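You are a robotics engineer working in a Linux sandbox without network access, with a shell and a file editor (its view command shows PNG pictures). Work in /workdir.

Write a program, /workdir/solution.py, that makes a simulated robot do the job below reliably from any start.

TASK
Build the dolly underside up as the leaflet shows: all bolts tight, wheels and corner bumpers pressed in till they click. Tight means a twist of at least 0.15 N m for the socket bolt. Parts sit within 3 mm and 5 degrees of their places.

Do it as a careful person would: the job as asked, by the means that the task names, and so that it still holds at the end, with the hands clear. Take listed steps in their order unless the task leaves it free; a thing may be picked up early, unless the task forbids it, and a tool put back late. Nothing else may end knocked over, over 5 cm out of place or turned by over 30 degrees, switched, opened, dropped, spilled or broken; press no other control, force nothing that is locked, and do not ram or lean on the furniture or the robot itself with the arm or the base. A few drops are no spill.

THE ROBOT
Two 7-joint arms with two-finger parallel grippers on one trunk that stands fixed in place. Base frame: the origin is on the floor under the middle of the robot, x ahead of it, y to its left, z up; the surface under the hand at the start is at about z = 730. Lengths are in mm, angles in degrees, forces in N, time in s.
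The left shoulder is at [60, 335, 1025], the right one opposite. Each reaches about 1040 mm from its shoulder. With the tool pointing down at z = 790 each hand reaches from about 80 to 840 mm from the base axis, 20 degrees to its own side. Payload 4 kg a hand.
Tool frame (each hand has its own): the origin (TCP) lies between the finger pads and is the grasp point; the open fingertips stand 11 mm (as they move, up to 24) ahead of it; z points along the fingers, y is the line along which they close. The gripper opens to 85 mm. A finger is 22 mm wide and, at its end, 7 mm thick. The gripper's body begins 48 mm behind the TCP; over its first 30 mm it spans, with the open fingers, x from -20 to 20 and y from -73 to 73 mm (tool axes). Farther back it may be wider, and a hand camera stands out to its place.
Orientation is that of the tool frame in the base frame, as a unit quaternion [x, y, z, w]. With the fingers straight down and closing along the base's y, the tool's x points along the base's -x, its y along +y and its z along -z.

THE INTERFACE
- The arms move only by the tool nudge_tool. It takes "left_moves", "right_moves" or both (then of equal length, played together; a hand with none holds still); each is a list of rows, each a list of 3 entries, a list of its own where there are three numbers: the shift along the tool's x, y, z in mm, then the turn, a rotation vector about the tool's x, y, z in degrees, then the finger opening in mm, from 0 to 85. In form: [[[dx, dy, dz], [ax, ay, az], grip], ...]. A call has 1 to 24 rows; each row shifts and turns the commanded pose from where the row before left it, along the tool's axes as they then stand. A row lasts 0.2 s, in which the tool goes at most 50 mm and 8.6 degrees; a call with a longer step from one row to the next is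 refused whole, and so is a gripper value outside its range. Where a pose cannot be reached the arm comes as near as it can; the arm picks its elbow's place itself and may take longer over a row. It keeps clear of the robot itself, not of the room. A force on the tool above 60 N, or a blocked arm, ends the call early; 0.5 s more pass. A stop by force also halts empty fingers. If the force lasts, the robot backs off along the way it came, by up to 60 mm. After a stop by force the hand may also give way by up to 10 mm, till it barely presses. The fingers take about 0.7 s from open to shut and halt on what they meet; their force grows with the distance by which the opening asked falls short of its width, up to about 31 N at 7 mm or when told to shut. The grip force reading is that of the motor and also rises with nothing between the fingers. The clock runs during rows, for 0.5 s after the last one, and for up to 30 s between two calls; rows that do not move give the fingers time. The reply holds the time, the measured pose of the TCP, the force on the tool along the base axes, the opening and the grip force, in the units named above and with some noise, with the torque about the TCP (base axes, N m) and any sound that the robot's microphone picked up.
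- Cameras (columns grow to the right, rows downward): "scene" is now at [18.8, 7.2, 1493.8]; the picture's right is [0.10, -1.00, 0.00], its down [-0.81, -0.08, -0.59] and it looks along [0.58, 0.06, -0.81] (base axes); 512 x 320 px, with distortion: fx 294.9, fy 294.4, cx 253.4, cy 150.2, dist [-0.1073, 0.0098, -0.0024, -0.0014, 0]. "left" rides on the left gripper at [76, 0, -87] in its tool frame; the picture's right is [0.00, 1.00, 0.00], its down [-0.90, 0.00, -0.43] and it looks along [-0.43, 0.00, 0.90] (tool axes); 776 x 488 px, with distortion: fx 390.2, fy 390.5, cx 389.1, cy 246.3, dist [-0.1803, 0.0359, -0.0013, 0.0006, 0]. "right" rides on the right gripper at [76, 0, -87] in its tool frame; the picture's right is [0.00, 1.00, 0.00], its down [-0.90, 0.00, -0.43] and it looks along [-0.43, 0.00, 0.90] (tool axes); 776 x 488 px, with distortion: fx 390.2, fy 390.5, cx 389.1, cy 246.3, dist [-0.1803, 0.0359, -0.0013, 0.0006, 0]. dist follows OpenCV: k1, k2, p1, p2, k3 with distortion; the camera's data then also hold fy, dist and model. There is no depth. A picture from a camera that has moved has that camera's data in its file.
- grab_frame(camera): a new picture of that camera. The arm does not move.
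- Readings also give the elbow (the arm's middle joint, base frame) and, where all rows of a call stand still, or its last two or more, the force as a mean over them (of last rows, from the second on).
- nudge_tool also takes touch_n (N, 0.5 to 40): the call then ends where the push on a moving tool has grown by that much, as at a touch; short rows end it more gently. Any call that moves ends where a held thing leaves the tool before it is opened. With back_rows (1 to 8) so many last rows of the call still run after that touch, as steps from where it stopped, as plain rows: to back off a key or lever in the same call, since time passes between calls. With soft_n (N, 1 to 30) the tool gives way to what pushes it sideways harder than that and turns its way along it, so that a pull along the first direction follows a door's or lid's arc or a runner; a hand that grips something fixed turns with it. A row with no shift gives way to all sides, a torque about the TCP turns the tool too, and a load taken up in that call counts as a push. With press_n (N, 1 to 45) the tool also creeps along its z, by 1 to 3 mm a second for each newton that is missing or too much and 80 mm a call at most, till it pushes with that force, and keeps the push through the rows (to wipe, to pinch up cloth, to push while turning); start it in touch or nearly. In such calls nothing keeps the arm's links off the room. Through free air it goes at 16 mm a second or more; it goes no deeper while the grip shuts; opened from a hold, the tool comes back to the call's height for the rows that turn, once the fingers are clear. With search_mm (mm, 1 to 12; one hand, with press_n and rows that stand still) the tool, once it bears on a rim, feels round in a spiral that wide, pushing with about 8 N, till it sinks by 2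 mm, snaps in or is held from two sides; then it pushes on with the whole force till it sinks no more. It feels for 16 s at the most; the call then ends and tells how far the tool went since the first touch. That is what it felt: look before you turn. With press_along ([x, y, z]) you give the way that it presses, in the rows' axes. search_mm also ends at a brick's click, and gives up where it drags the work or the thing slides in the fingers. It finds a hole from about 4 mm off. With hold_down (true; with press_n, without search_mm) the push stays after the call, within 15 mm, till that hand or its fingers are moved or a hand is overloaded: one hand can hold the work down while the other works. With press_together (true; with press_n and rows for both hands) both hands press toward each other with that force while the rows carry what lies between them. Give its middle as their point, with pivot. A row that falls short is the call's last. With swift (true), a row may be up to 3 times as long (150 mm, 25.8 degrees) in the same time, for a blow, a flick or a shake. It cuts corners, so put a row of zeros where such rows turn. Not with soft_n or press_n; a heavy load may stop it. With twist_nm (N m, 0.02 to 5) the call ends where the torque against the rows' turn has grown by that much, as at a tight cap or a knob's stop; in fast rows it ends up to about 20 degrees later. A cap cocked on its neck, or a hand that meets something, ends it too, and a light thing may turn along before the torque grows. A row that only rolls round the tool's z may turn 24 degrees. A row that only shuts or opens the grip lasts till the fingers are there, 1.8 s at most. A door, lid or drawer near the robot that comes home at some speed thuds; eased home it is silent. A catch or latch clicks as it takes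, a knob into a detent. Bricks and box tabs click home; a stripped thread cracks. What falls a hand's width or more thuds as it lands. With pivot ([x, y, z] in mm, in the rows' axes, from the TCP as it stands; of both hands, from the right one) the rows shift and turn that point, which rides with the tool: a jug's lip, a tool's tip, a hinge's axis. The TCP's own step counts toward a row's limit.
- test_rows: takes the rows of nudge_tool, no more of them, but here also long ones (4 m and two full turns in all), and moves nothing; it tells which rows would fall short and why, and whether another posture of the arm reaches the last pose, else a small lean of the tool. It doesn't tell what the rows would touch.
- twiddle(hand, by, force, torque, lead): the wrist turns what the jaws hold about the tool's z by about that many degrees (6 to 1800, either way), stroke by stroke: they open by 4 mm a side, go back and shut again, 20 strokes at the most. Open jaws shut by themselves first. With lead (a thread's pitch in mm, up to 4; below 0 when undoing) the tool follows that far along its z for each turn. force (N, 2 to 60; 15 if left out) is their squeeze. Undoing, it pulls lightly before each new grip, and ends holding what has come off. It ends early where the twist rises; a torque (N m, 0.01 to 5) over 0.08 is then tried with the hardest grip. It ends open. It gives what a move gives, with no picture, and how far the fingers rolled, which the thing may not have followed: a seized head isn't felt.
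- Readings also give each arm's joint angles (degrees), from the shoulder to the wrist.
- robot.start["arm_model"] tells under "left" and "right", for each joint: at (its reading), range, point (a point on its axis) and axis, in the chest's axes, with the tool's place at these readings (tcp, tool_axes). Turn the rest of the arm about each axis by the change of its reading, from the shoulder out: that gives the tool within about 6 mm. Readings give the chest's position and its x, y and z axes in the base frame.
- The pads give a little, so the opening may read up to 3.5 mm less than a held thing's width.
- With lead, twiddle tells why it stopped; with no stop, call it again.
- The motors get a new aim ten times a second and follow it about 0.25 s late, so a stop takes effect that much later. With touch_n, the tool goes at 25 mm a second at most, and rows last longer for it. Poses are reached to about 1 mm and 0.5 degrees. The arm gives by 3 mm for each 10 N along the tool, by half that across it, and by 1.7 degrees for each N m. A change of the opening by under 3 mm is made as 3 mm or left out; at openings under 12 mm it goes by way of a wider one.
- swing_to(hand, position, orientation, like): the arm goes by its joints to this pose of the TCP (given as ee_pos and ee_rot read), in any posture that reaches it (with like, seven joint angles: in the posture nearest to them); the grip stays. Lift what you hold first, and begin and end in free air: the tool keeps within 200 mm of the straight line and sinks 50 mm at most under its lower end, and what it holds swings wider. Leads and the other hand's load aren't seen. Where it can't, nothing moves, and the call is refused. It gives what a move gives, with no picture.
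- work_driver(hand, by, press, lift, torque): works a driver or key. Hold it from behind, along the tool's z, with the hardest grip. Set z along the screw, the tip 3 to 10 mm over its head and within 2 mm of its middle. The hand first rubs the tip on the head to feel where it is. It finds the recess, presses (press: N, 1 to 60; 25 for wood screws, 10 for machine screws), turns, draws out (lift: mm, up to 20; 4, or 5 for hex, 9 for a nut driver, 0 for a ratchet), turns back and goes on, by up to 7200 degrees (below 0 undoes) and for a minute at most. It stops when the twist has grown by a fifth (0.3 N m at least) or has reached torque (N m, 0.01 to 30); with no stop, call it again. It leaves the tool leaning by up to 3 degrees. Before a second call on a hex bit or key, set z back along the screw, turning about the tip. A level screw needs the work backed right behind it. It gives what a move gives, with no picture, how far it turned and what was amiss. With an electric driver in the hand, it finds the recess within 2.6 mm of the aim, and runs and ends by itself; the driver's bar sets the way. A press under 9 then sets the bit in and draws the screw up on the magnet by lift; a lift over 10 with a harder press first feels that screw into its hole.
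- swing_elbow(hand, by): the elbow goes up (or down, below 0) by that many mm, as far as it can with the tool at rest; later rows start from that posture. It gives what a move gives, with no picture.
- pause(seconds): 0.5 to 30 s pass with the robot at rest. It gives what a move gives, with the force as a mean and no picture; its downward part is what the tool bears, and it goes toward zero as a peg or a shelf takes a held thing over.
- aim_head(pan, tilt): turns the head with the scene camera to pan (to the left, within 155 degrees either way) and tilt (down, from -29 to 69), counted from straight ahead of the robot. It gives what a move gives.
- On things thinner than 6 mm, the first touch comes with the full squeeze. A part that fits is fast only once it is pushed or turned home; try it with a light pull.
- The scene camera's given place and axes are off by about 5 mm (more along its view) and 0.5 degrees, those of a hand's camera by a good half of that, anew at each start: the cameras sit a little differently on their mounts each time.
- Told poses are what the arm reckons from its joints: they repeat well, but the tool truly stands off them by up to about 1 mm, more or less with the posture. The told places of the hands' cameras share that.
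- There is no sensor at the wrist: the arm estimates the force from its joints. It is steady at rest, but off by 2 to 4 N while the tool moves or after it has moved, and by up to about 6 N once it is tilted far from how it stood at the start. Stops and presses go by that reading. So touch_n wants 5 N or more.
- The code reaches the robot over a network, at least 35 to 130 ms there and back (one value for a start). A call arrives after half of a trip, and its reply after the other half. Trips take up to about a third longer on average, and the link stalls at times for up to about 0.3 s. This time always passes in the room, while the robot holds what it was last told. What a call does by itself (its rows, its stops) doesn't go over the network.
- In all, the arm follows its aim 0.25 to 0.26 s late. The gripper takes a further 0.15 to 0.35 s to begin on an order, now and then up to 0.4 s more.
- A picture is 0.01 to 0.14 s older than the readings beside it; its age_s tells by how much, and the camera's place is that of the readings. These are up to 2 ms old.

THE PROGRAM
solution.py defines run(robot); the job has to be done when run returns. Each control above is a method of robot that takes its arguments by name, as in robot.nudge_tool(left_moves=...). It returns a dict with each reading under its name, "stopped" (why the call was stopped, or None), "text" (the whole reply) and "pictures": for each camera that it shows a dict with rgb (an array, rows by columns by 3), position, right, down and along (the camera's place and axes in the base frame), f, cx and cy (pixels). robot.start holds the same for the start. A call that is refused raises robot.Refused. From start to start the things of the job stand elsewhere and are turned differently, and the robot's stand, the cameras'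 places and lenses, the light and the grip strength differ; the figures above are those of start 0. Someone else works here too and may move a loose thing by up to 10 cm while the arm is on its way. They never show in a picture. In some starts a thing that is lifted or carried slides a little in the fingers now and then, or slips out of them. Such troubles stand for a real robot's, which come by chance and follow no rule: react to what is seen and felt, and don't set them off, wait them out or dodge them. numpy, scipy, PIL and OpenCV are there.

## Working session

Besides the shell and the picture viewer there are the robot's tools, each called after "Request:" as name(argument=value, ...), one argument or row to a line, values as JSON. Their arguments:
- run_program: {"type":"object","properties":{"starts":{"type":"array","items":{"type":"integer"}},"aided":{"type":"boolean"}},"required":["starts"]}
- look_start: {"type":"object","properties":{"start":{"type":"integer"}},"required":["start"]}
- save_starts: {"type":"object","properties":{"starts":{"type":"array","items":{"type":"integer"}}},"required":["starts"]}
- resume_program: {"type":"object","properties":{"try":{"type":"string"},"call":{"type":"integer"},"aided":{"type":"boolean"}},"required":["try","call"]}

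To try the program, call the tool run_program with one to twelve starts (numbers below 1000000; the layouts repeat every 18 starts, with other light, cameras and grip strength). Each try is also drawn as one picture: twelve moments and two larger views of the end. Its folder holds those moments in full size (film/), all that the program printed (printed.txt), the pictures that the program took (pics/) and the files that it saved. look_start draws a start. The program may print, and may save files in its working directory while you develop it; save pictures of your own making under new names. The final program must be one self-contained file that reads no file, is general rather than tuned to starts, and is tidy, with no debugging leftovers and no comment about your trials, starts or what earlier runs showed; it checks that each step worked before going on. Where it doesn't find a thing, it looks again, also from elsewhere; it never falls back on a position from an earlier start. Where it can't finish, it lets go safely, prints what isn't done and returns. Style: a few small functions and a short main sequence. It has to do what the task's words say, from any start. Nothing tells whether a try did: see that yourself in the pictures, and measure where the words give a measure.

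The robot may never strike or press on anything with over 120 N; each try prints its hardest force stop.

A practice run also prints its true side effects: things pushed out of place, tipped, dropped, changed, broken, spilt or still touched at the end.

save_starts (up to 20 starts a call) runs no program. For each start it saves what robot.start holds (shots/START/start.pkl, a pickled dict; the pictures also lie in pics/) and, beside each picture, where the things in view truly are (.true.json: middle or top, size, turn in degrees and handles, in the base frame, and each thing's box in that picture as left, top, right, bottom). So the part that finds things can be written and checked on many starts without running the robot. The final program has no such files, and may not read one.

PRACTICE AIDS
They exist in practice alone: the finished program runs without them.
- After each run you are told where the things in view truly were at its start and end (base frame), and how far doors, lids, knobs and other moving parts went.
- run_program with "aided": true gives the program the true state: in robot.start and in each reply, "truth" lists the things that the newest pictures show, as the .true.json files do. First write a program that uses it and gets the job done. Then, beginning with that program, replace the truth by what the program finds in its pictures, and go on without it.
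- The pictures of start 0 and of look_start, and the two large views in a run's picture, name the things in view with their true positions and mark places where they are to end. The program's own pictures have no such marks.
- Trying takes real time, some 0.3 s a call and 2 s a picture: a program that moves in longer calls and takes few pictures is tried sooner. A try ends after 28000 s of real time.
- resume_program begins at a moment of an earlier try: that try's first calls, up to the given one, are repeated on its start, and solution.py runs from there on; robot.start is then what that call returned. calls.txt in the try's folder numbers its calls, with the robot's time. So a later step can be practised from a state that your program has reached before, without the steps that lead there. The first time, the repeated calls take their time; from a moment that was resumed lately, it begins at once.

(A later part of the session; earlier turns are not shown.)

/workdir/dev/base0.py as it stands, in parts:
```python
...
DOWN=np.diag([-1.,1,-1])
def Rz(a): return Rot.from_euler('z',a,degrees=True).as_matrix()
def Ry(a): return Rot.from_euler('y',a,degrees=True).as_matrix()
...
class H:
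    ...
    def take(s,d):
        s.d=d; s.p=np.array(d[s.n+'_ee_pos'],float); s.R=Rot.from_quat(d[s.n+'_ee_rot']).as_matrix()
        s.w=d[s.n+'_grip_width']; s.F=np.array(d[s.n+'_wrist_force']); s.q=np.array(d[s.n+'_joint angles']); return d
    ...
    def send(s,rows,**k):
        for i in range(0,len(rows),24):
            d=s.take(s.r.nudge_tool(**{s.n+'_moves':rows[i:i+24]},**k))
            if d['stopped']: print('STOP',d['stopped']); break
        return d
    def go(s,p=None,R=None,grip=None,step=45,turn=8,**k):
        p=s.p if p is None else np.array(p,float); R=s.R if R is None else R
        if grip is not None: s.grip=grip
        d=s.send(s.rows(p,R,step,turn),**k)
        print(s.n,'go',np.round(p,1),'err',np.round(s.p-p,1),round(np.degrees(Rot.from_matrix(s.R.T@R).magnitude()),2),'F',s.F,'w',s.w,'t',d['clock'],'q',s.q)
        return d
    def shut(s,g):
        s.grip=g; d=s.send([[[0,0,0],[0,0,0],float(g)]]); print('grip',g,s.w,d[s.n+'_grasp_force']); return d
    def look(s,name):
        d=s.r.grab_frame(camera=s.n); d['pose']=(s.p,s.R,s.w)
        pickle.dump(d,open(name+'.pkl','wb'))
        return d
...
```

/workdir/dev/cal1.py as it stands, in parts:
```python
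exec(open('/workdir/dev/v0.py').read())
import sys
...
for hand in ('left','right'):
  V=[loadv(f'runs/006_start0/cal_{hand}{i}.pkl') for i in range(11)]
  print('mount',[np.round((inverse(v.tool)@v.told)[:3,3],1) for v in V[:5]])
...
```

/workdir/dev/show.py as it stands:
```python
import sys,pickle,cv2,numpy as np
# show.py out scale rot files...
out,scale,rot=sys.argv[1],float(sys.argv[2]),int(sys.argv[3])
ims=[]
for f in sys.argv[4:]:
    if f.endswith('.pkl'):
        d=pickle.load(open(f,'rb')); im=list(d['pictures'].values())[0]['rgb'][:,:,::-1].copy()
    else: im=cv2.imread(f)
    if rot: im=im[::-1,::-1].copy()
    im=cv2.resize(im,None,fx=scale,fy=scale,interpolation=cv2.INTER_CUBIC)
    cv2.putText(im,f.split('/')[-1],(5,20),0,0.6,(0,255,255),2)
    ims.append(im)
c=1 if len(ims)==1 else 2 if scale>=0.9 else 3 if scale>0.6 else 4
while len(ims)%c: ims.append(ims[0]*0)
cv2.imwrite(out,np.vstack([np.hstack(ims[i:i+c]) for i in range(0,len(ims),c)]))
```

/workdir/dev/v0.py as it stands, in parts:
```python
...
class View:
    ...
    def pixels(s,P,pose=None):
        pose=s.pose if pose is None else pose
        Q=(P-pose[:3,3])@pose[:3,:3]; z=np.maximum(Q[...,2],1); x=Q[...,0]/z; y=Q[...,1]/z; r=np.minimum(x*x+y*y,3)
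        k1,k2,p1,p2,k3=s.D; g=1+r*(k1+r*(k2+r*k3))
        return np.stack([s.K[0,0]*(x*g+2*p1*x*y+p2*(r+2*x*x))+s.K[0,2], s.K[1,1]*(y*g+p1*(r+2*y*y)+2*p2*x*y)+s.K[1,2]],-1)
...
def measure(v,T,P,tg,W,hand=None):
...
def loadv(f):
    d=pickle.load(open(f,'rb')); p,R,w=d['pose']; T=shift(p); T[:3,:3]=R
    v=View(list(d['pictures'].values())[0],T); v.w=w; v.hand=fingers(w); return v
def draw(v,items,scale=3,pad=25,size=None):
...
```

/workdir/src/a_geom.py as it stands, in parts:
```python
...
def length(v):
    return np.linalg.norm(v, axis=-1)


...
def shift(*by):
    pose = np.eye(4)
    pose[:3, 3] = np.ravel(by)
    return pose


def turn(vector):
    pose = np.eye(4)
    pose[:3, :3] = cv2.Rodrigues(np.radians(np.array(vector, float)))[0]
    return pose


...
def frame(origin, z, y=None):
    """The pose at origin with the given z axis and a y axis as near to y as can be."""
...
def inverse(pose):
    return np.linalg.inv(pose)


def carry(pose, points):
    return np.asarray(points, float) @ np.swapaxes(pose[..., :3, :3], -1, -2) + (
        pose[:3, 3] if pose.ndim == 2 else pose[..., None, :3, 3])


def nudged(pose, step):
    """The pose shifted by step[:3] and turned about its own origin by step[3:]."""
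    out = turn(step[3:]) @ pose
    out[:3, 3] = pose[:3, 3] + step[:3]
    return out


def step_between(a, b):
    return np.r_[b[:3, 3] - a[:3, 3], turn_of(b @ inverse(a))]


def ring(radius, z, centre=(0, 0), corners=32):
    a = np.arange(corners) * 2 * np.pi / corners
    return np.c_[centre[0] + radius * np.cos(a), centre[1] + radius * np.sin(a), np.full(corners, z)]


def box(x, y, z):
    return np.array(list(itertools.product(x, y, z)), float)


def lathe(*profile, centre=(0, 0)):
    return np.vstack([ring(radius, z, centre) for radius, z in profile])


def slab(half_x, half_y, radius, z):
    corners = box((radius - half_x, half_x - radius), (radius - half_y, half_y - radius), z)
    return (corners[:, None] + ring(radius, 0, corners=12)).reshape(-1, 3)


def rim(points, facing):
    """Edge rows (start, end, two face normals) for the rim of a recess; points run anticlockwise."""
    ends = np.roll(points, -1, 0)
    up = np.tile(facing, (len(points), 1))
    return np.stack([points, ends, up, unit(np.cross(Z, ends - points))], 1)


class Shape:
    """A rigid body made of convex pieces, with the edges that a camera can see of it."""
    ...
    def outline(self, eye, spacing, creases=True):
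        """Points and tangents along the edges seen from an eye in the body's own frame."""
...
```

View /workdir/view/a.png

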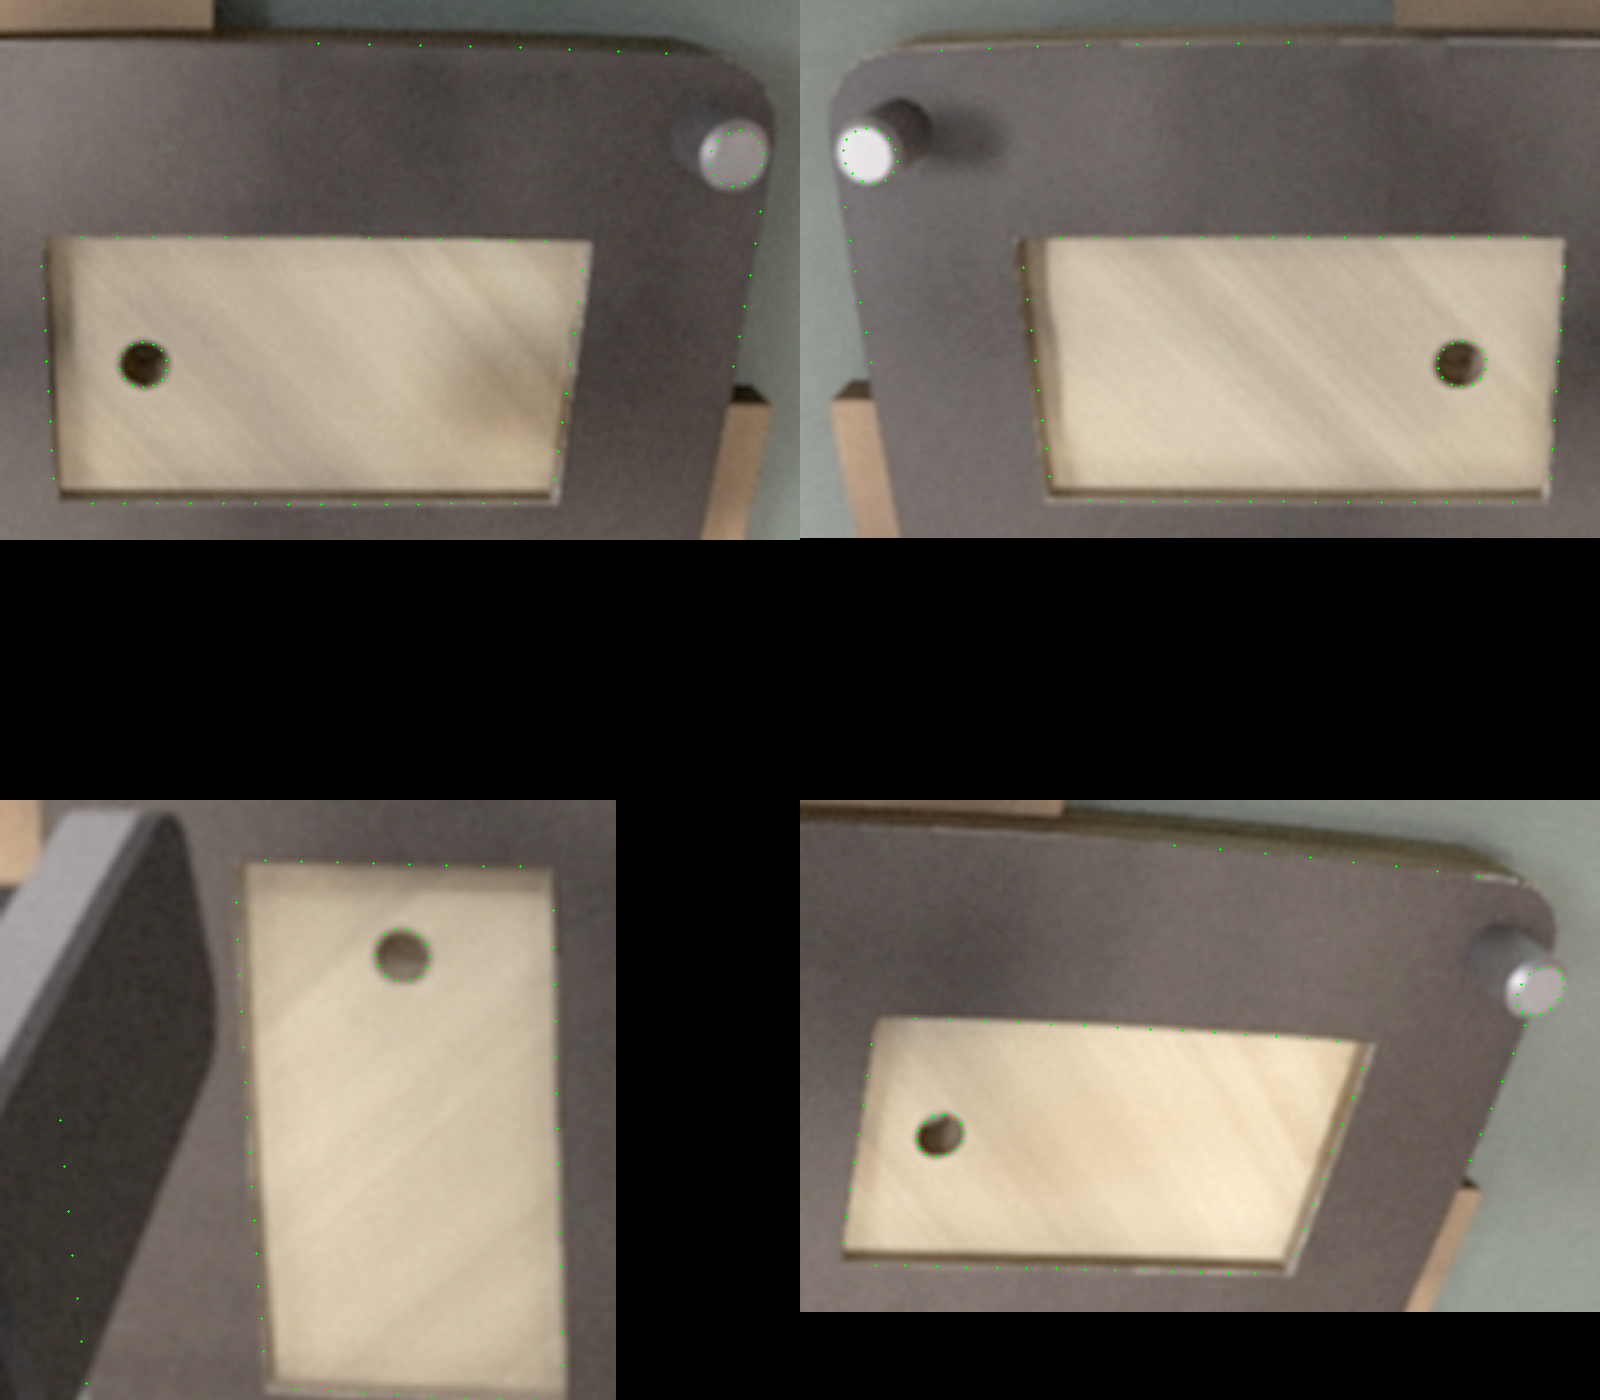

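```bash
cd /workdir; cat > dev/e4.py <<'E'
import time
def run(robot):
    L=H(robot,'left'); R=H(robot,'right')
    def rep(tag):
        print(tag,L.p,np.round(Rot.from_matrix(L.R@DOWN.T).as_rotvec(degrees=True),2),L.F,L.d['clock'])
    def cam():
        p=robot.grab_frame(camera='left')['pictures']['left']; print('   cam',p['position'],p['along'],p['age_s'])
    L.go([450,100,850],DOWN); rep('a'); cam()
    for i in range(3): L.take(robot.pause(seconds=.5)); rep('pause')
    cam()
    for i in range(3): L.send([[[0,0,0],[0,0,0],85]]); rep('zero')
    for i in range(5): L.send([[[0,.3,0],[0,0,0],85]]); rep('y+.3')
    for i in range(3): L.send([[[0,-.5,0],[0,0,0],85]]); rep('y-.5')
    for i in range(3): L.go([500,120,830],DOWN); rep('go')
    t=time.time(); d=robot.test_rows(left_moves=[[[0,0,-100],[0,0,0],85],[[0,0,0],[0,0,100],85],[[0,0,0],[0,0,-100],85],[[-600,0,0],[0,0,0],85]]); print(time.time()-t,d)
    d=robot.test_rows(left_moves=[[[0,0,-100],[0,0,0],85],[[0,0,0],[0,0,-100],85]]); print(d)
    d=robot.test_rows(left_moves=[[[0,0,-100],[0,0,0],85],[[0,0,0],[0,0,100],85]]); print(d)
    L.go([500,200,950],DOWN)
    Rt=Rz(180)@DOWN@Ry(50)
    L.take(robot.swing_to(hand='left',position=[527,155,900],orientation=Rot.from_matrix(Rt).as_quat().tolist())); print(L.d['text'])
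    L.go([527,155,850],Rt)
    L.take(robot.swing_to(hand='left',position=[527,155,950],orientation=[0,1,0,0],like=[0,30,-20,80,10,70,140])); print(L.d['text'][:330])
E
cat dev/base0.py dev/e4.py > solution.py
```

```text
(no output)
```

Request:
run_program(
  starts=[0],
)

```text
start 0: the program ran to its end; ended at 34 s after 27 calls; force stops 0; side effects: none; picture: runs/007_start0/film.png
truly, at the start (base frame, mm): castor fork middle [415.0, 92.0, 764.0], turned 24.0 degrees; castor fork middle [373.0, 207.0, 764.0], turned -92.0 degrees; castor fork middle [680.0, 336.0, 764.0], turned -165.0 degrees; castor fork middle [773.0, 322.0, 752.0], turned 87.0 degrees; socket bolt middle [510.0, -406.0, 741.0], turned -141.0 degrees; castor wheel middle [692.0, 465.0, 759.0], turned 12.0 degrees; corner bumper middle [385.0, -217.0, 750.0], turned 158.0 degrees; socket bolt middle [503.0, -329.0, 747.0], turned 99.0 degrees; castor wheel middle [518.0, 484.0, 759.0], turned 113.0 degrees; corner bumper middle [382.0, -31.0, 750.0], turned -9.0 degrees; socket bolt middle [399.0, -311.0, 747.0], turned 3.0 degrees; castor wheel middle [449.0, 289.0, 759.0], turned 3.0 degrees; corner bumper middle [608.0, -296.0, 750.0], turned 159.0 degrees; socket bolt middle [443.0, -220.0, 747.0], turned 39.0 degrees; castor wheel middle [374.0, 294.0, 759.0], turned -54.0 degrees; corner bumper middle [394.0, -130.0, 750.0], turned 83.0 degrees
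truly, at the end (base frame, mm): castor fork middle [415.0, 92.0, 764.0], turned 24.0 degrees; castor fork middle [373.0, 207.0, 764.0], turned -92.0 degrees; castor fork middle [680.0, 336.0, 764.0], turned -165.0 degrees; castor fork middle [773.0, 322.0, 752.0], turned 87.0 degrees; socket bolt middle [510.0, -406.0, 741.0], turned -141.0 degrees; castor wheel middle [692.0, 465.0, 759.0], turned 12.0 degrees; corner bumper middle [385.0, -217.0, 750.0], turned 158.0 degrees; socket bolt middle [503.0, -329.0, 747.0], turned 99.0 degrees; castor wheel middle [518.0, 484.0, 759.0], turned 113.0 degrees; corner bumper middle [382.0, -31.0, 750.0], turned -9.0 degrees; socket bolt middle [399.0, -311.0, 747.0], turned 3.0 degrees; castor wheel middle [449.0, 289.0, 759.0], turned 3.0 degrees; corner bumper middle [608.0, -296.0, 750.0], turned 159.0 degrees; socket bolt middle [443.0, -220.0, 747.0], turned 39.0 degrees; castor wheel middle [374.0, 294.0, 759.0], turned -54.0 degrees; corner bumper middle [394.0, -130.0, 750.0], turned 83.0 degrees
.9  94.5  30.3  51.7 129.2]
go [499.9 120.  830. ] [0.11 0.   0.  ] [ 1.   0.2 -0.2] 16.3
left go [500. 120. 830.] err [0. 0. 0.] 0.11 F [ 1.   0.3 -0.2] w 85.3 t 17.1 q [  4.1  43.6 -34.9  94.5  30.3  51.7 129.2]
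go [500. 120. 830.] [0.11 0.   0.  ] [ 1.   0.3 -0.2] 17.1
0.5450115203857422 {'stopped': None, 'text': 'left hand would fall short: row 2, 3, 4 (row 2: joint 6, 7 at its end (1 is at the shoulder); short by 1.0 mm and 21.0 degrees; no clear posture reaches the last pose from here)', 'left hand would fall short': 'row 2, 3, 4 (row 2: joint 6, 7 at its end (1 is at the shoulder); short by 1.0 mm and 21.0 degrees; no clear posture reaches the last pose from here)', 'pictures': {}}
{'stopped': None, 'text': 'every row is in reach', 'every row is in reach': '', 'pictures': {}}
{'stopped': None, 'text': 'left hand would fall short: row 2 (row 2: joint 6, 7 at its end (1 is at the shoulder); short by 1.0 mm and 21.0 degrees; another posture of the arm reaches the last pose)', 'left hand would fall short': 'row 2 (row 2: joint 6, 7 at its end (1 is at the shoulder); short by 1.0 mm and 21.0 degrees; another posture of the arm reaches the last pose)', 'pictures': {}}
left go [500. 200. 950.] err [-0.8  0.1  0. ] 0.26 F [ 1.3  0.  -1.6] w 85.3 t 19.0 q [-10.8  31.5 -42.2  91.5  22.6  65.7 143.4]
clock: 25.5
left_ee_pos: [527.2, 154.6, 900.5]
left_ee_rot: [0.906, -0.001, 0.422, 0.0]
left_wrist_force: [1.7, -1.4, -1.5]
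left_torque: [0.15, 0.0, 0.06]
left_grip_width: 85.3
left_grasp_force: 0.1
left_joint angles: [15.8, 30.8, -28.0, 134.2, -57.9, -48.6, 30.0]
left_elbow: [266.1, 278.0, 1388.0]
right_ee_pos: [499.5, -214.6, 986.8]
right_ee_rot: [0.0, 1.0, 0.0, 0.001]
right_wrist_force: [-0.5, 0.7, 0.6]
right_torque: [0.02, 0.03, -0.03]
right_grip_width: 85.3
right_grasp_force: 0.0
right_joint angles: [-17.3, 31.4, -51.0, 87.9, 25.1, 72.7, 142.9]
right_elbow: [263.1, -401.0, 1387.0]
chest position: [-0.2, 0.0, 1025.0]
chest axes: [[1.0, 0.0, 0.0], [0.0, 1.0, 0.0], [0.0, 0.0, 1.0]]
head pan, tilt: [5.4, 54.0]
left go [527. 155. 850.] err [-0.2 -0.3 -0.4] 0.12 F [ 0.2 -1.8 -2.7] w 85.3 t 26.6 q [ 17.4  40.8 -26.7 135.9 -49.6 -57.3  20.9]
clock: 33.7
left_ee_pos: [527.4, 154.8, 949.8]
left_ee_rot: [-0.002, 1.0, 0.001, -0.002]
left_wrist_force: [0.6, -0.2, 0.8]
left_torque: [0.16, -0.02, -0.22]
left_grip_width: 85.3
left_grasp_force: 0.0
left_joint angles: [4.6, 33.2, -26.2, 82.9, 15.1, 67.7, 147.0]
left_elbow: [288.1, 318.0, 1379.0]
right_ee_pos: [499.5, -214.6,
```

```bash
cd /workdir; head -c 4200 runs/007_start0/printed.txt
```

```text
left go [450. 100. 850.] err [-1.  -0.3 -0.6] 0.11 F [ 1.1  0.5 -0.5] w 85.3 t 1.6 q [  7.1  38.4 -36.1 100.6  28.4  50.5 124.1]
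a [449.   99.7 849.4] [0.11 0.   0.  ] [ 1.1  0.5 -0.5] 1.6
   cam [373.2 100.1 937.4] [ 0.4306  0.0016 -0.9025] 0.088
pause [449.3  99.8 849.8] [0. 0. 0.] [ 1.1  0.5 -0.4] 2.8
pause [449.3  99.9 849.8] [0. 0. 0.] [ 1.2  0.5 -0.3] 3.9
pause [449.3  99.8 849.8] [0. 0. 0.] [ 1.   0.5 -0.3] 5.1
   cam [373.4 100.1 937.7] [ 0.4308  0.0011 -0.9024] 0.106
zero [449.3  99.9 849.8] [0. 0. 0.] [ 1.2  0.5 -0.5] 6.0
zero [449.3  99.9 849.8] [0. 0. 0.] [ 0.9  0.5 -0.4] 6.9
zero [449.3  99.9 849.8] [0. 0. 0.] [ 1.   0.5 -0.4] 7.7
y+.3 [449.3  99.9 849.8] [0. 0. 0.] [ 1.2  0.6 -0.3] 8.5
y+.3 [449.3  99.9 849.8] [0. 0. 0.] [ 1.1  0.5 -0.4] 9.3
y+.3 [449.5 101.1 849.7] [0. 0. 0.] [ 0.8  0.3 -0.8] 10.3
y+.3 [449.5 101.1 849.9] [0. 0. 0.] [ 0.8  0.4 -0.7] 11.1
y+.3 [449.5 101.1 849.9] [0. 0. 0.] [ 0.7  0.3 -0.7] 11.9
y-.5 [449.5 101.1 849.9] [0. 0. 0.] [ 0.5  0.2 -0.7] 12.8
y-.5 [449.4 100.1 850. ] [0.11 0.   0.  ] [ 0.9  0.3 -0.8] 13.6
y-.5 [449.4 100.2 849.9] [0. 0. 0.] [ 0.8  0.1 -0.9] 14.4
left go [500. 120. 830.] err [ 0.6 -0.1 -0.2] 0.11 F [1.  0.3 0. ] w 85.3 t 15.4 q [  4.   43.8 -35.   94.3  30.2  51.8 129.4]
go [500.6 119.9 829.8] [0.   0.11 0.  ] [1.  0.3 0. ] 15.4
left go [500. 120. 830.] err [-0.1  0.   0. ] 0.11 F [ 1.   0.2 -0.2] w 85.3 t 16.3 q [  4.1  43.6 -34.9  94.5  30.3  51.7 129.2]
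go [499.9 120.  830. ] [0.11 0.   0.  ] [ 1.   0.2 -0.2] 16.3
left go [500. 120. 830.] err [0. 0. 0.] 0.11 F [ 1.   0.3 -0.2] w 85.3 t 17.1 q [  4.1  43.6 -34.9  94.5  30.3  51.7 129.2]
go [500. 120. 830.] [0.11 0.   0.  ] [ 1.   0.3 -0.2] 17.1
0.5450115203857422 {'stopped': None, 'text': 'left hand would fall short: row 2, 3, 4 (row 2: joint 6, 7 at its end (1 is at the shoulder); short by 1.0 mm and 21.0 degrees; no clear posture reaches the last pose from here)', 'left hand would fall short': 'row 2, 3, 4 (row 2: joint 6, 7 at its end (1 is at the shoulder); short by 1.0 mm and 21.0 degrees; no clear posture reaches the last pose from here)', 'pictures': {}}
{'stopped': None, 'text': 'every row is in reach', 'every row is in reach': '', 'pictures': {}}
{'stopped': None, 'text': 'left hand would fall short: row 2 (row 2: joint 6, 7 at its end (1 is at the shoulder); short by 1.0 mm and 21.0 degrees; another posture of the arm reaches the last pose)', 'left hand would fall short': 'row 2 (row 2: joint 6, 7 at its end (1 is at the shoulder); short by 1.0 mm and 21.0 degrees; another posture of the arm reaches the last pose)', 'pictures': {}}
left go [500. 200. 950.] err [-0.8  0.1  0. ] 0.26 F [ 1.3  0.  -1.6] w 85.3 t 19.0 q [-10.8  31.5 -42.2  91.5  22.6  65.7 143.4]
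clock: 25.5
left_ee_pos: [527.2, 154.6, 900.5]
left_ee_rot: [0.906, -0.001, 0.422, 0.0]
left_wrist_force: [1.7, -1.4, -1.5]
left_torque: [0.15, 0.0, 0.06]
left_grip_width: 85.3
left_grasp_force: 0.1
left_joint angles: [15.8, 30.8, -28.0, 134.2, -57.9, -48.6, 30.0]
left_elbow: [266.1, 278.0, 1388.0]
right_ee_pos: [499.5, -214.6, 986.8]
right_ee_rot: [0.0, 1.0, 0.0, 0.001]
right_wrist_force: [-0.5, 0.7, 0.6]
right_torque: [0.02, 0.03, -0.03]
right_grip_width: 85.3
right_grasp_force: 0.0
right_joint angles: [-17.3, 31.4, -51.0, 87.9, 25.1, 72.7, 142.9]
right_elbow: [263.1, -401.0, 1387.0]
chest position: [-0.2, 0.0, 1025.0]
chest axes: [[1.0, 0.0, 0.0], [0.0, 1.0, 0.0], [0.0, 0.0, 1.0]]
head pan, tilt: [5.4, 54.0]
left go [527. 155. 850.] err [-0.2 -0.3 -0.4] 0.12 F [ 0.2 -1.8 -2.7] w 85.3 t 26.6 q [ 17.4  40.8 -26.7 135.9 -49.6 -57.3  20.9]
clock: 33.7
left_ee_pos: [527.4, 154.8, 949.8]
left_ee_rot: [-0.002, 1.0, 0.001, -0.002]
left_wrist_force: [0.6, -0.2, 0.8]
left_torque: [0.16, -0.02, -0.22]
left_grip_width: 85.3
left_grasp_force: 0.0
left_joint angles: [4.6, 33.2, -26.2, 82.9, 15.1, 67.7, 147.0]
left_elbow: [288.1, 318.0, 1379.0]
right_ee_pos: [499.5, -214.6, 
```

```bash
cd /workdir; cat > src/b_parts.py <<'E'


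# ---------------------------------------------------------------- what the kit and the hand look like

CORNERS = [(1, -1), (1, 1), (-1, -1), (-1, 1)]
POCKET, PIN, POCKET_DEPTH, PIN_HEIGHT = np.array([58, 86]), np.array([98, 143]), 5, 15
DECK_THICK, MAT_THICK = 18, 12
PLATE, FORK_HOLE, FORK_EARS, EAR_TOP, AXLE_SEAT = 5, 27, -20, 44, 35
HEAD, SHANK = 8, 16


def fork_shape():
    """Origin under the plate's middle, x toward the bolt hole, z up along the ears."""
    pieces = [slab(41, 22, 3, (0, PLATE))]
    for y in ((12, 15.6), (-12, -15.6)):
        pieces.append(np.vstack([box((-38, -2), y, [PLATE]), box((-33, -7), y, [31])]))
        for s in (1, -1):
            pieces.append(np.vstack([box(FORK_EARS + s * np.array([4, 13]), y, [31]),
                                     box(FORK_EARS + s * np.array([4.5, 10.5]), y, [EAR_TOP])]))
    return Shape(*pieces, rims=[rim(ring(4.7, PLATE, (FORK_HOLE, 0)), Z)])


def deck_shape():
    """Origin in the middle of the upper face, y along its length."""
    rims, pins = [], []
    for corner in CORNERS:
        x, y = POCKET * corner
        rims.append(rim(np.array([[x + 22.8 * a, y + 41.8 * b, 0] for a, b in ((1, 1), (-1, 1), (-1, -1), (1, -1))]), Z))
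        hole = rim(ring(4, -POCKET_DEPTH, (x, y - FORK_HOLE * corner[1])), Z)
        hole[:, 3] = -Z
        rims.append(hole)
        pins.append(lathe((5, 0), (5, PIN_HEIGHT - 1), (4, PIN_HEIGHT), centre=PIN * corner))
    return Shape(slab(110, 155, 12, (-DECK_THICK, 0)), *pins, rims=rims)


def round_rims(radius, height):
    return [rim(ring(radius, s * height), s * Z) for s in (1, -1)]


FORK = fork_shape()
BOLT = Shape(lathe((6.5, 0), (6.5, HEAD - 0.6), (5.9, HEAD)), lathe((3.9, 0), (3.9, 0.8 - SHANK), (3.1, -SHANK)))
WHEEL = Shape(lathe((23.5, -10), (25, -8.5), (25, 8.5), (23.5, 10)), lathe((4, -17), (4, 17)), rims=round_rims(17, 10))
BUMPER = Shape(lathe((16.5, -8), (18, -6.5), (18, 6.5), (16.5, 8)), rims=round_rims(5, 8))
E
cat > dev/t1.py <<'E'
exec(open('/workdir/dev/v0.py').read()); exec(open('/workdir/src/b_parts.py').read())
np.set_printoptions(precision=2,suppress=True,linewidth=150)
MO={'left':shift(-.24,1.02,-3.2)@turn([-.16,.09,-.36]),'right':shift(2.5,2.16,2.5)@turn([-.2,.27,-.24])}
def lv(f,h):
    v=loadv(f); v.pose=v.told@MO[h]; return v
def fit(shape,T,V,Ws=(8,6,4,3,2,2),sl=(30,30)):
    T0=T
    for W in Ws:
        M=[]
        for v in V:
            eye=carry(inverse(T),v.pose[:3,3]); P,tg=shape.outline(eye,length(eye)/390*3)
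            uv,n,ok,st=measure(v,T,P,tg,W,v.hand); ok&=st>.03
            M.append((v,P[ok],uv[ok],n[ok]))
        def res(x):
            N=nudged(T,x); return np.concatenate([((v.pixels(carry(N,P))-uv)*n).sum(1) for v,P,uv,n in M]+[step_between(T0,N)/np.repeat(sl,3)])
        r=least_squares(res,np.zeros(6),loss='cauchy',f_scale=W/4,max_nfev=8); T=nudged(T,r.x)
    print(T[:3,3],T[:3,2],T[:3,0],np.median(abs(r.fun)))
    return T
def dr(shape,T,v,size=600):
    eye=carry(inverse(T),v.pose[:3,3]); P,tg=shape.outline(eye,length(eye)/390*1.5); return draw(v,[carry(T,P)],size=size,pad=8)
r4='runs/004_start0/'; r5='runs/005_start0/'; r6='runs/006_start0/'
ims=[]
V=[lv(r4+f'fork{i}.pkl','left') for i in range(3)]
T=fit(FORK,shift(415,92,742)@turn(24*Z),V); ims+=[dr(FORK,T,v) for v in V[1:]]
V=[lv(r4+'wheel0.pkl','left'),lv(r4+'fork0.pkl','left'),lv(r4+'fork1.pkl','left')]
T=fit(WHEEL,shift(449,289,759),V); ims+=[dr(WHEEL,T,v) for v in V[::2]]
V=[lv(r4+'bolt0.pkl','right')]
T=fit(BOLT,frame([443,-224,748],[0,-1,.2]),V,sl=(2,10)); ims+=[dr(BOLT,T,v) for v in V]
T=fit(BUMPER,shift(394,-130,750),V); ims+=[dr(BUMPER,T,v) for v in V]
cv2.imwrite('view/a.png',np.vstack([np.hstack(ims[:3]),np.hstack(ims[3:])]))
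E
python3 dev/t1.py
```

```text
[415.88  92.3  742.56] [0.02 0.01 1.  ] [ 0.91  0.41 -0.02] 0.534966658921739
[448.68 289.55 760.84] [-0.01 -0.01  1.  ] [1.   0.03 0.01] 0.3321214274043481
[ 443.6  -224.34  745.96] [ 0.01 -0.97  0.22] [-0.06 -0.23 -0.97] 0.2735031053793331
[ 394.29 -129.15  747.42] [-0.   -0.02  1.  ] [1.   0.01 0.  ] 0.3138456219491907
```

View /workdir/view/a.png

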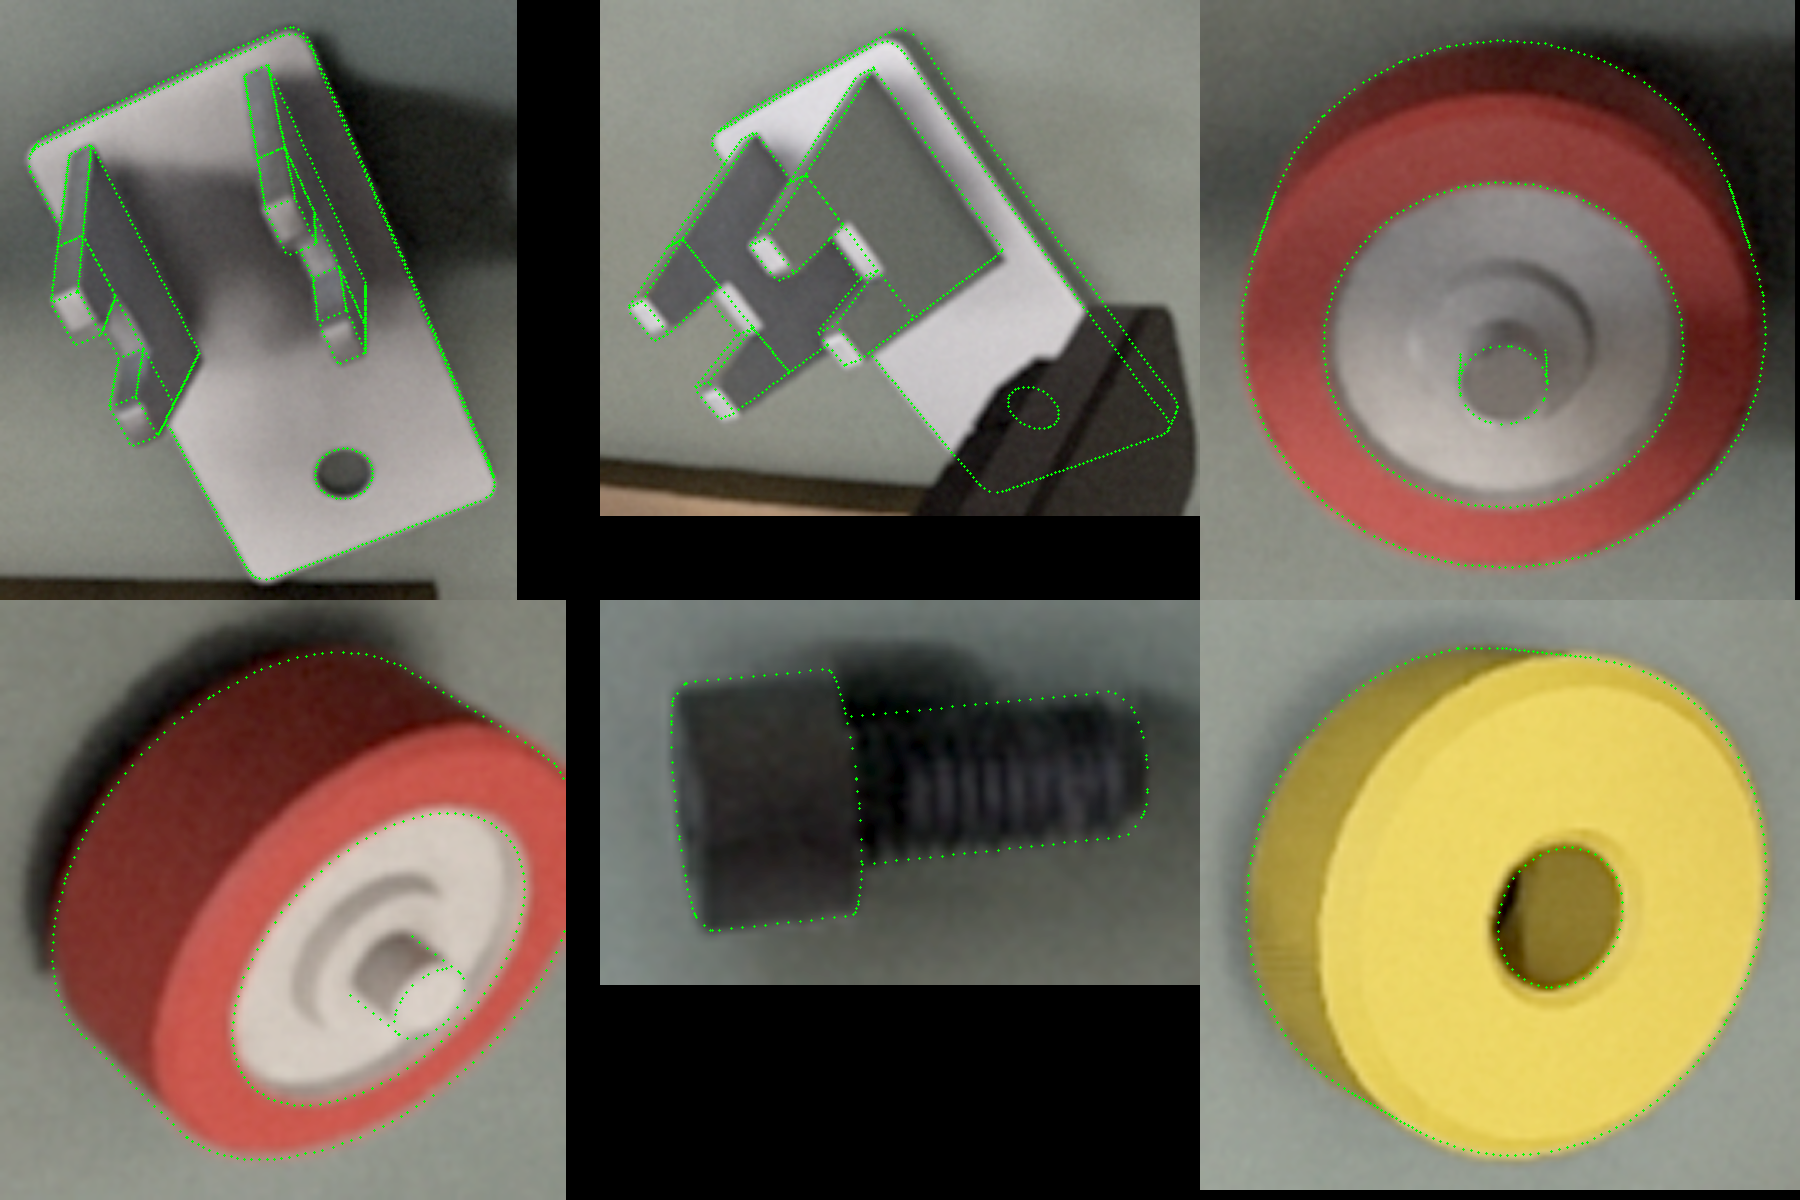

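```bash
cd /workdir; cat > dev/e5.py <<'E'
def say(d):
    skip=('joint angles','elbow','chest','head pan','ee_rot')
    print('   | '+' | '.join(l for l in d['text'].split('\n') if not any(s in l for s in skip) and not l.startswith(say.other)))
def exact(A,p,R,**k):
    A.go(p,R,**k); A.go(p,R)
def swing(A,p,R,like):
    A.take(A.r.swing_to(hand=A.n,position=list(map(float,p)),orientation=Rot.from_matrix(R).as_quat().tolist(),like=like))
def run(robot):
    L=H(robot,'left'); R=H(robot,'right')
    say.other='right'
    R.go([450,-350,1000],DOWN)
    Rg=Rz(24.3)@DOWN; c=np.array([415.6,92.3,742])+Rz(24.3)@[-20,0,38]
    L.go(c+[0,0,100],Rg,grip=55); exact(L,c,Rg); L.shut(0); L.go(c+[0,0,40],Rg); L.look('f_held')
    Rg=Rz(90.2)@DOWN; c=np.array([527.6,-35.2,755])+Rz(90.2)@[-20,0,38]
    L.go(c+[0,0,27],Rg,step=30); exact(L,c+[0,0,8],Rg); L.look('f_over')
    say(L.send([[[0,0,0],[0,0,0],0]]*2,press_n=12,search_mm=3)); L.look('f_in')
    L.shut(50); L.go(c+[0,0,80],Rg); L.look('f_done')
    L.go([520,200,950],Rz(0)@DOWN)
    say.other='left'
    b=np.array([0,.978,-.21]); h=np.array([443.6,-224.3,748.2])-4*b
    Rg=Rz(-90)@DOWN@Ry(35); hin=np.array([-1.3,0,21]); c=h-Rg@hin
    R.go(c+[0,0,120],Rz(-90)@DOWN,grip=30); R.go(c+[0,0,30],Rg); R.look('b_pre'); exact(R,c+[0,0,1],Rg); R.go(c,Rg); R.look('b_at'); R.shut(0); R.go(c+[0,0,50],Rg); R.look('b_held')
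    bin_=Rg.T@b; print('b in hand',bin_)
    th=np.degrees(np.arctan2(bin_[0],bin_[2])); Rp=DOWN@Ry(-th); print(Rp@bin_)
    hole=np.array([527.5,-8.2,760]); c=hole+[0,0,20]-Rp@hin
    R.go([450,-120,880],Rp,step=30); R.go(c+[0,0,50],Rp,step=30); exact(R,c+[0,0,3],Rp); R.look('b_over')
    Rl=Rz(-20)@DOWN@Ry(-15)
    say(R.send([[[0,0,0],[0,0,0],0]]*2,press_n=8,search_mm=4,press_along=bin_.tolist())); R.look('b_in')
    R.shut(25); R.go(R.p-Rp[:,2]*30,Rp); R.look('b_free')
    R.go(hole+[0,0,70],DOWN); R.look('b_top')
E
cat dev/base0.py dev/e5.py > solution.py
```

```text
(no output)
```

Request:
run_program(
  starts=[0],
)

```text
start 0: the program ran to its end; ended at 77 s after 39 calls; force stops 0; side effects: none; picture: runs/008_start0/film.png
truly, at the start (base frame, mm): castor fork middle [415.0, 92.0, 764.0], turned 24.0 degrees; castor fork middle [373.0, 207.0, 764.0], turned -92.0 degrees; castor fork middle [680.0, 336.0, 764.0], turned -165.0 degrees; castor fork middle [773.0, 322.0, 752.0], turned 87.0 degrees; socket bolt middle [510.0, -406.0, 741.0], turned -141.0 degrees; castor wheel middle [692.0, 465.0, 759.0], turned 12.0 degrees; corner bumper middle [385.0, -217.0, 750.0], turned 158.0 degrees; socket bolt middle [503.0, -329.0, 747.0], turned 99.0 degrees; castor wheel middle [518.0, 484.0, 759.0], turned 113.0 degrees; corner bumper middle [382.0, -31.0, 750.0], turned -9.0 degrees; socket bolt middle [399.0, -311.0, 747.0], turned 3.0 degrees; castor wheel middle [449.0, 289.0, 759.0], turned 3.0 degrees; corner bumper middle [608.0, -296.0, 750.0], turned 159.0 degrees; socket bolt middle [443.0, -220.0, 747.0], turned 39.0 degrees; castor wheel middle [374.0, 294.0, 759.0], turned -54.0 degrees; corner bumper middle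 [394.0, -130.0, 750.0], turned 83.0 degrees
truly, at the end (base frame, mm): castor fork middle [528.0, -35.0, 777.0], turned 90.0 degrees; castor fork middle [373.0, 207.0, 764.0], turned -92.0 degrees; castor fork middle [680.0, 337.0, 764.0], turned -165.0 degrees; castor fork middle [773.0, 322.0, 752.0], turned 87.0 degrees; socket bolt middle [510.0, -406.0, 741.0], turned -144.0 degrees; castor wheel middle [692.0, 465.0, 759.0], turned 12.0 degrees; corner bumper middle [385.0, -217.0, 750.0], turned 158.0 degrees; socket bolt middle [504.0, -329.0, 747.0], turned 99.0 degrees; castor wheel middle [518.0, 484.0, 759.0], turned 113.0 degrees; corner bumper middle [382.0, -31.0, 750.0], turned -9.0 degrees; socket bolt middle [399.0, -311.0, 747.0], turned 3.0 degrees; castor wheel middle [449.0, 289.0, 759.0], turned 3.0 degrees; corner bumper middle [608.0, -296.0, 750.0], turned 159.0 degrees; socket bolt middle [528.0, -8.0, 763.0], turned 157.0 degrees; castor wheel middle [374.0, 294.0, 759.0], turned -54.0 degrees; corner bumper middle [394.0, -130.0, 750.0], turned 83.0 degrees
] | stopped in row 2 (left hand): it sank and bears again, or is held from two sides; the commanded pose is now the measured one
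grip 50 50.4 0.0
left go [527.7 -55.2 873. ] err [ 0.3 -0.   0.1] 0.33 F [1.3 1.1 0.1] w 50.4 t 32.1 q [ 33.4  49.6 -12.8  63.3  10.3  68.3  43.9]
left go [520. 200. 950.] err [1.3 0.2 0.4] 0.71 F [ 2.9  0.8 -0.5] w 50.4 t 35.3 q [ -9.1  33.7 -40.2  87.   22.6  67.6 145.7]
right go [ 443.6 -239.2  887. ] err [ 0.  -0.5 -1. ] 0.36 F [0.5 0.1 1.3] w 30.2 t 38.3 q [ -6.8  26.1 -27.4 109.3  16.1  48.4  60.7]
right go [ 443.6 -239.2  797. ] err [0.  1.  0.4] 0.29 F [0.  1.2 1.8] w 30.2 t 40.0 q [-43.8  52.7 -46.9 115.7   2.   28.8  96.9]
right go [ 443.6 -239.2  768. ] err [-0.4 -0.2 -0.4] 0.32 F [-0.1  1.7  2.7] w 30.2 t 40.9 q [-42.9  56.6 -44.8 116.2   4.   24.9  98.1]
right go [ 443.6 -239.2  768. ] err [ 0.7 -0.4  1.2] 0.26 F [0.9 1.8 2.2] w 30.2 t 41.8 q [-42.8  56.3 -44.8 116.1   3.9  25.   97.9]
right go [ 443.6 -239.2  767. ] err [ 0.2 -0.2  0.6] 0.24 F [ 1.  -0.1  4.2] w 30.2 t 42.6 q [-42.5  56.5 -44.6 115.9   3.9  25.3  97.7]
grip 0 13.0 30.7
right go [ 443.6 -239.2  817. ] err [-1.3  0.1 -1.7] 0.65 F [ 0.3  1.6 -0.2] w 13.0 t 45.0 q [-44.7  50.1 -48.5 115.9   1.5  30.7  95.4]
b in hand [6.80679648e-01 2.17159624e-16 7.32979684e-01]
[-7.15537784e-17  2.17159624e-16 -1.00029196e+00]
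right go [ 450. -120.  880.] err [-0.6  0.3  1. ] 0.5 F [-0.9  0.5  2.4] w 13.0 t 49.7 q [ 33.4  26.9 -20.7 136.6 108.   42.6  29.2]
right go [512.3  -8.2 844.5] err [ 0.3 -0.7 -0.8] 0.35 F [ 1.  -0.7  1.3] w 13.0 t 51.4 q [ 39.7  40.9 -19.  114.4  97.3  44.8  42.5]
right go [512.3  -8.2 797.5] err [ 0.1 -0.1  0.2] 0.34 F [1.6 0.6 1. ] w 13.0 t 52.8 q [ 40.2  47.1 -18.  114.9 105.5  45.7  33.2]
right go [512.3  -8.2 797.5] err [-0.1  0.4  0.1] 0.3 F [-0.3  0.3  0.7] w 13.0 t 53.6 q [ 40.7  47.4 -17.9 115.1 106.   46.5  32.2]
   | clock: 71.5 | right_ee_pos: [512.2, -7.1, 785.1] | right_wrist_force: [-3.4, 1.7, 10.0] | right_mean force: [-0.46, -0.44, 9.21] | right_torque: [0.05, 0.52, -0.04] | right_grip_width: 13.0 | right_grasp_force: 31.0 | right joints allow a turn about the tool's z of: [210.0, -150.0] | the right tool went since the first touch: [0.4, 0.8, -1.4]
grip 25 24.8 0.1
right go [491.8  -7.1 807.1] err [ 1.6 -3.1 -5.1] 0.59 F [1.9 1.  1.4] w 24.8 t 74.1 q [ 41.7  45.9 -18.7 116.9 103.7  46.9  32.2]
right go [527.5  -8.2 830. ] err [-0.3 -0.3 -0.2] 0.16 F [-0.2  1.   1.1] w 24.8 t 76.5 q [ 10.5  57.4 -50.6  75.6  44.9  67.6 115.4]
```

```bash
cd /workdir/runs/008_start0; grep '|' printed.txt; python3 ../../dev/show.py ../../view/a.png 0.8 1 f_over.pkl f_done.pkl b_at.pkl b_held.pkl b_over.pkl b_in.pkl b_free.pkl b_top.pkl f_in.pkl
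```

```text
   | clock: 29.8 | left_ee_pos: [528.8, -55.4, 792.9] | left_wrist_force: [-0.5, 0.6, -2.3] | left_mean force: [0.06, -0.15, 4.72] | left_torque: [0.12, 0.15, -0.17] | left_grip_width: 31.3 | left_grasp_force: 30.7 | left joints allow a turn about the tool's z of: [150.0, -260.0] | the left tool went since the first touch: [1.6, -0.1, -0.2] | stopped in row 2 (left hand): it sank and bears again, or is held from two sides; the commanded pose is now the measured one
   | clock: 71.5 | right_ee_pos: [512.2, -7.1, 785.1] | right_wrist_force: [-3.4, 1.7, 10.0] | right_mean force: [-0.46, -0.44, 9.21] | right_torque: [0.05, 0.52, -0.04] | right_grip_width: 13.0 | right_grasp_force: 31.0 | right joints allow a turn about the tool's z of: [210.0, -150.0] | the right tool went since the first touch: [0.4, 0.8, -1.4]
```

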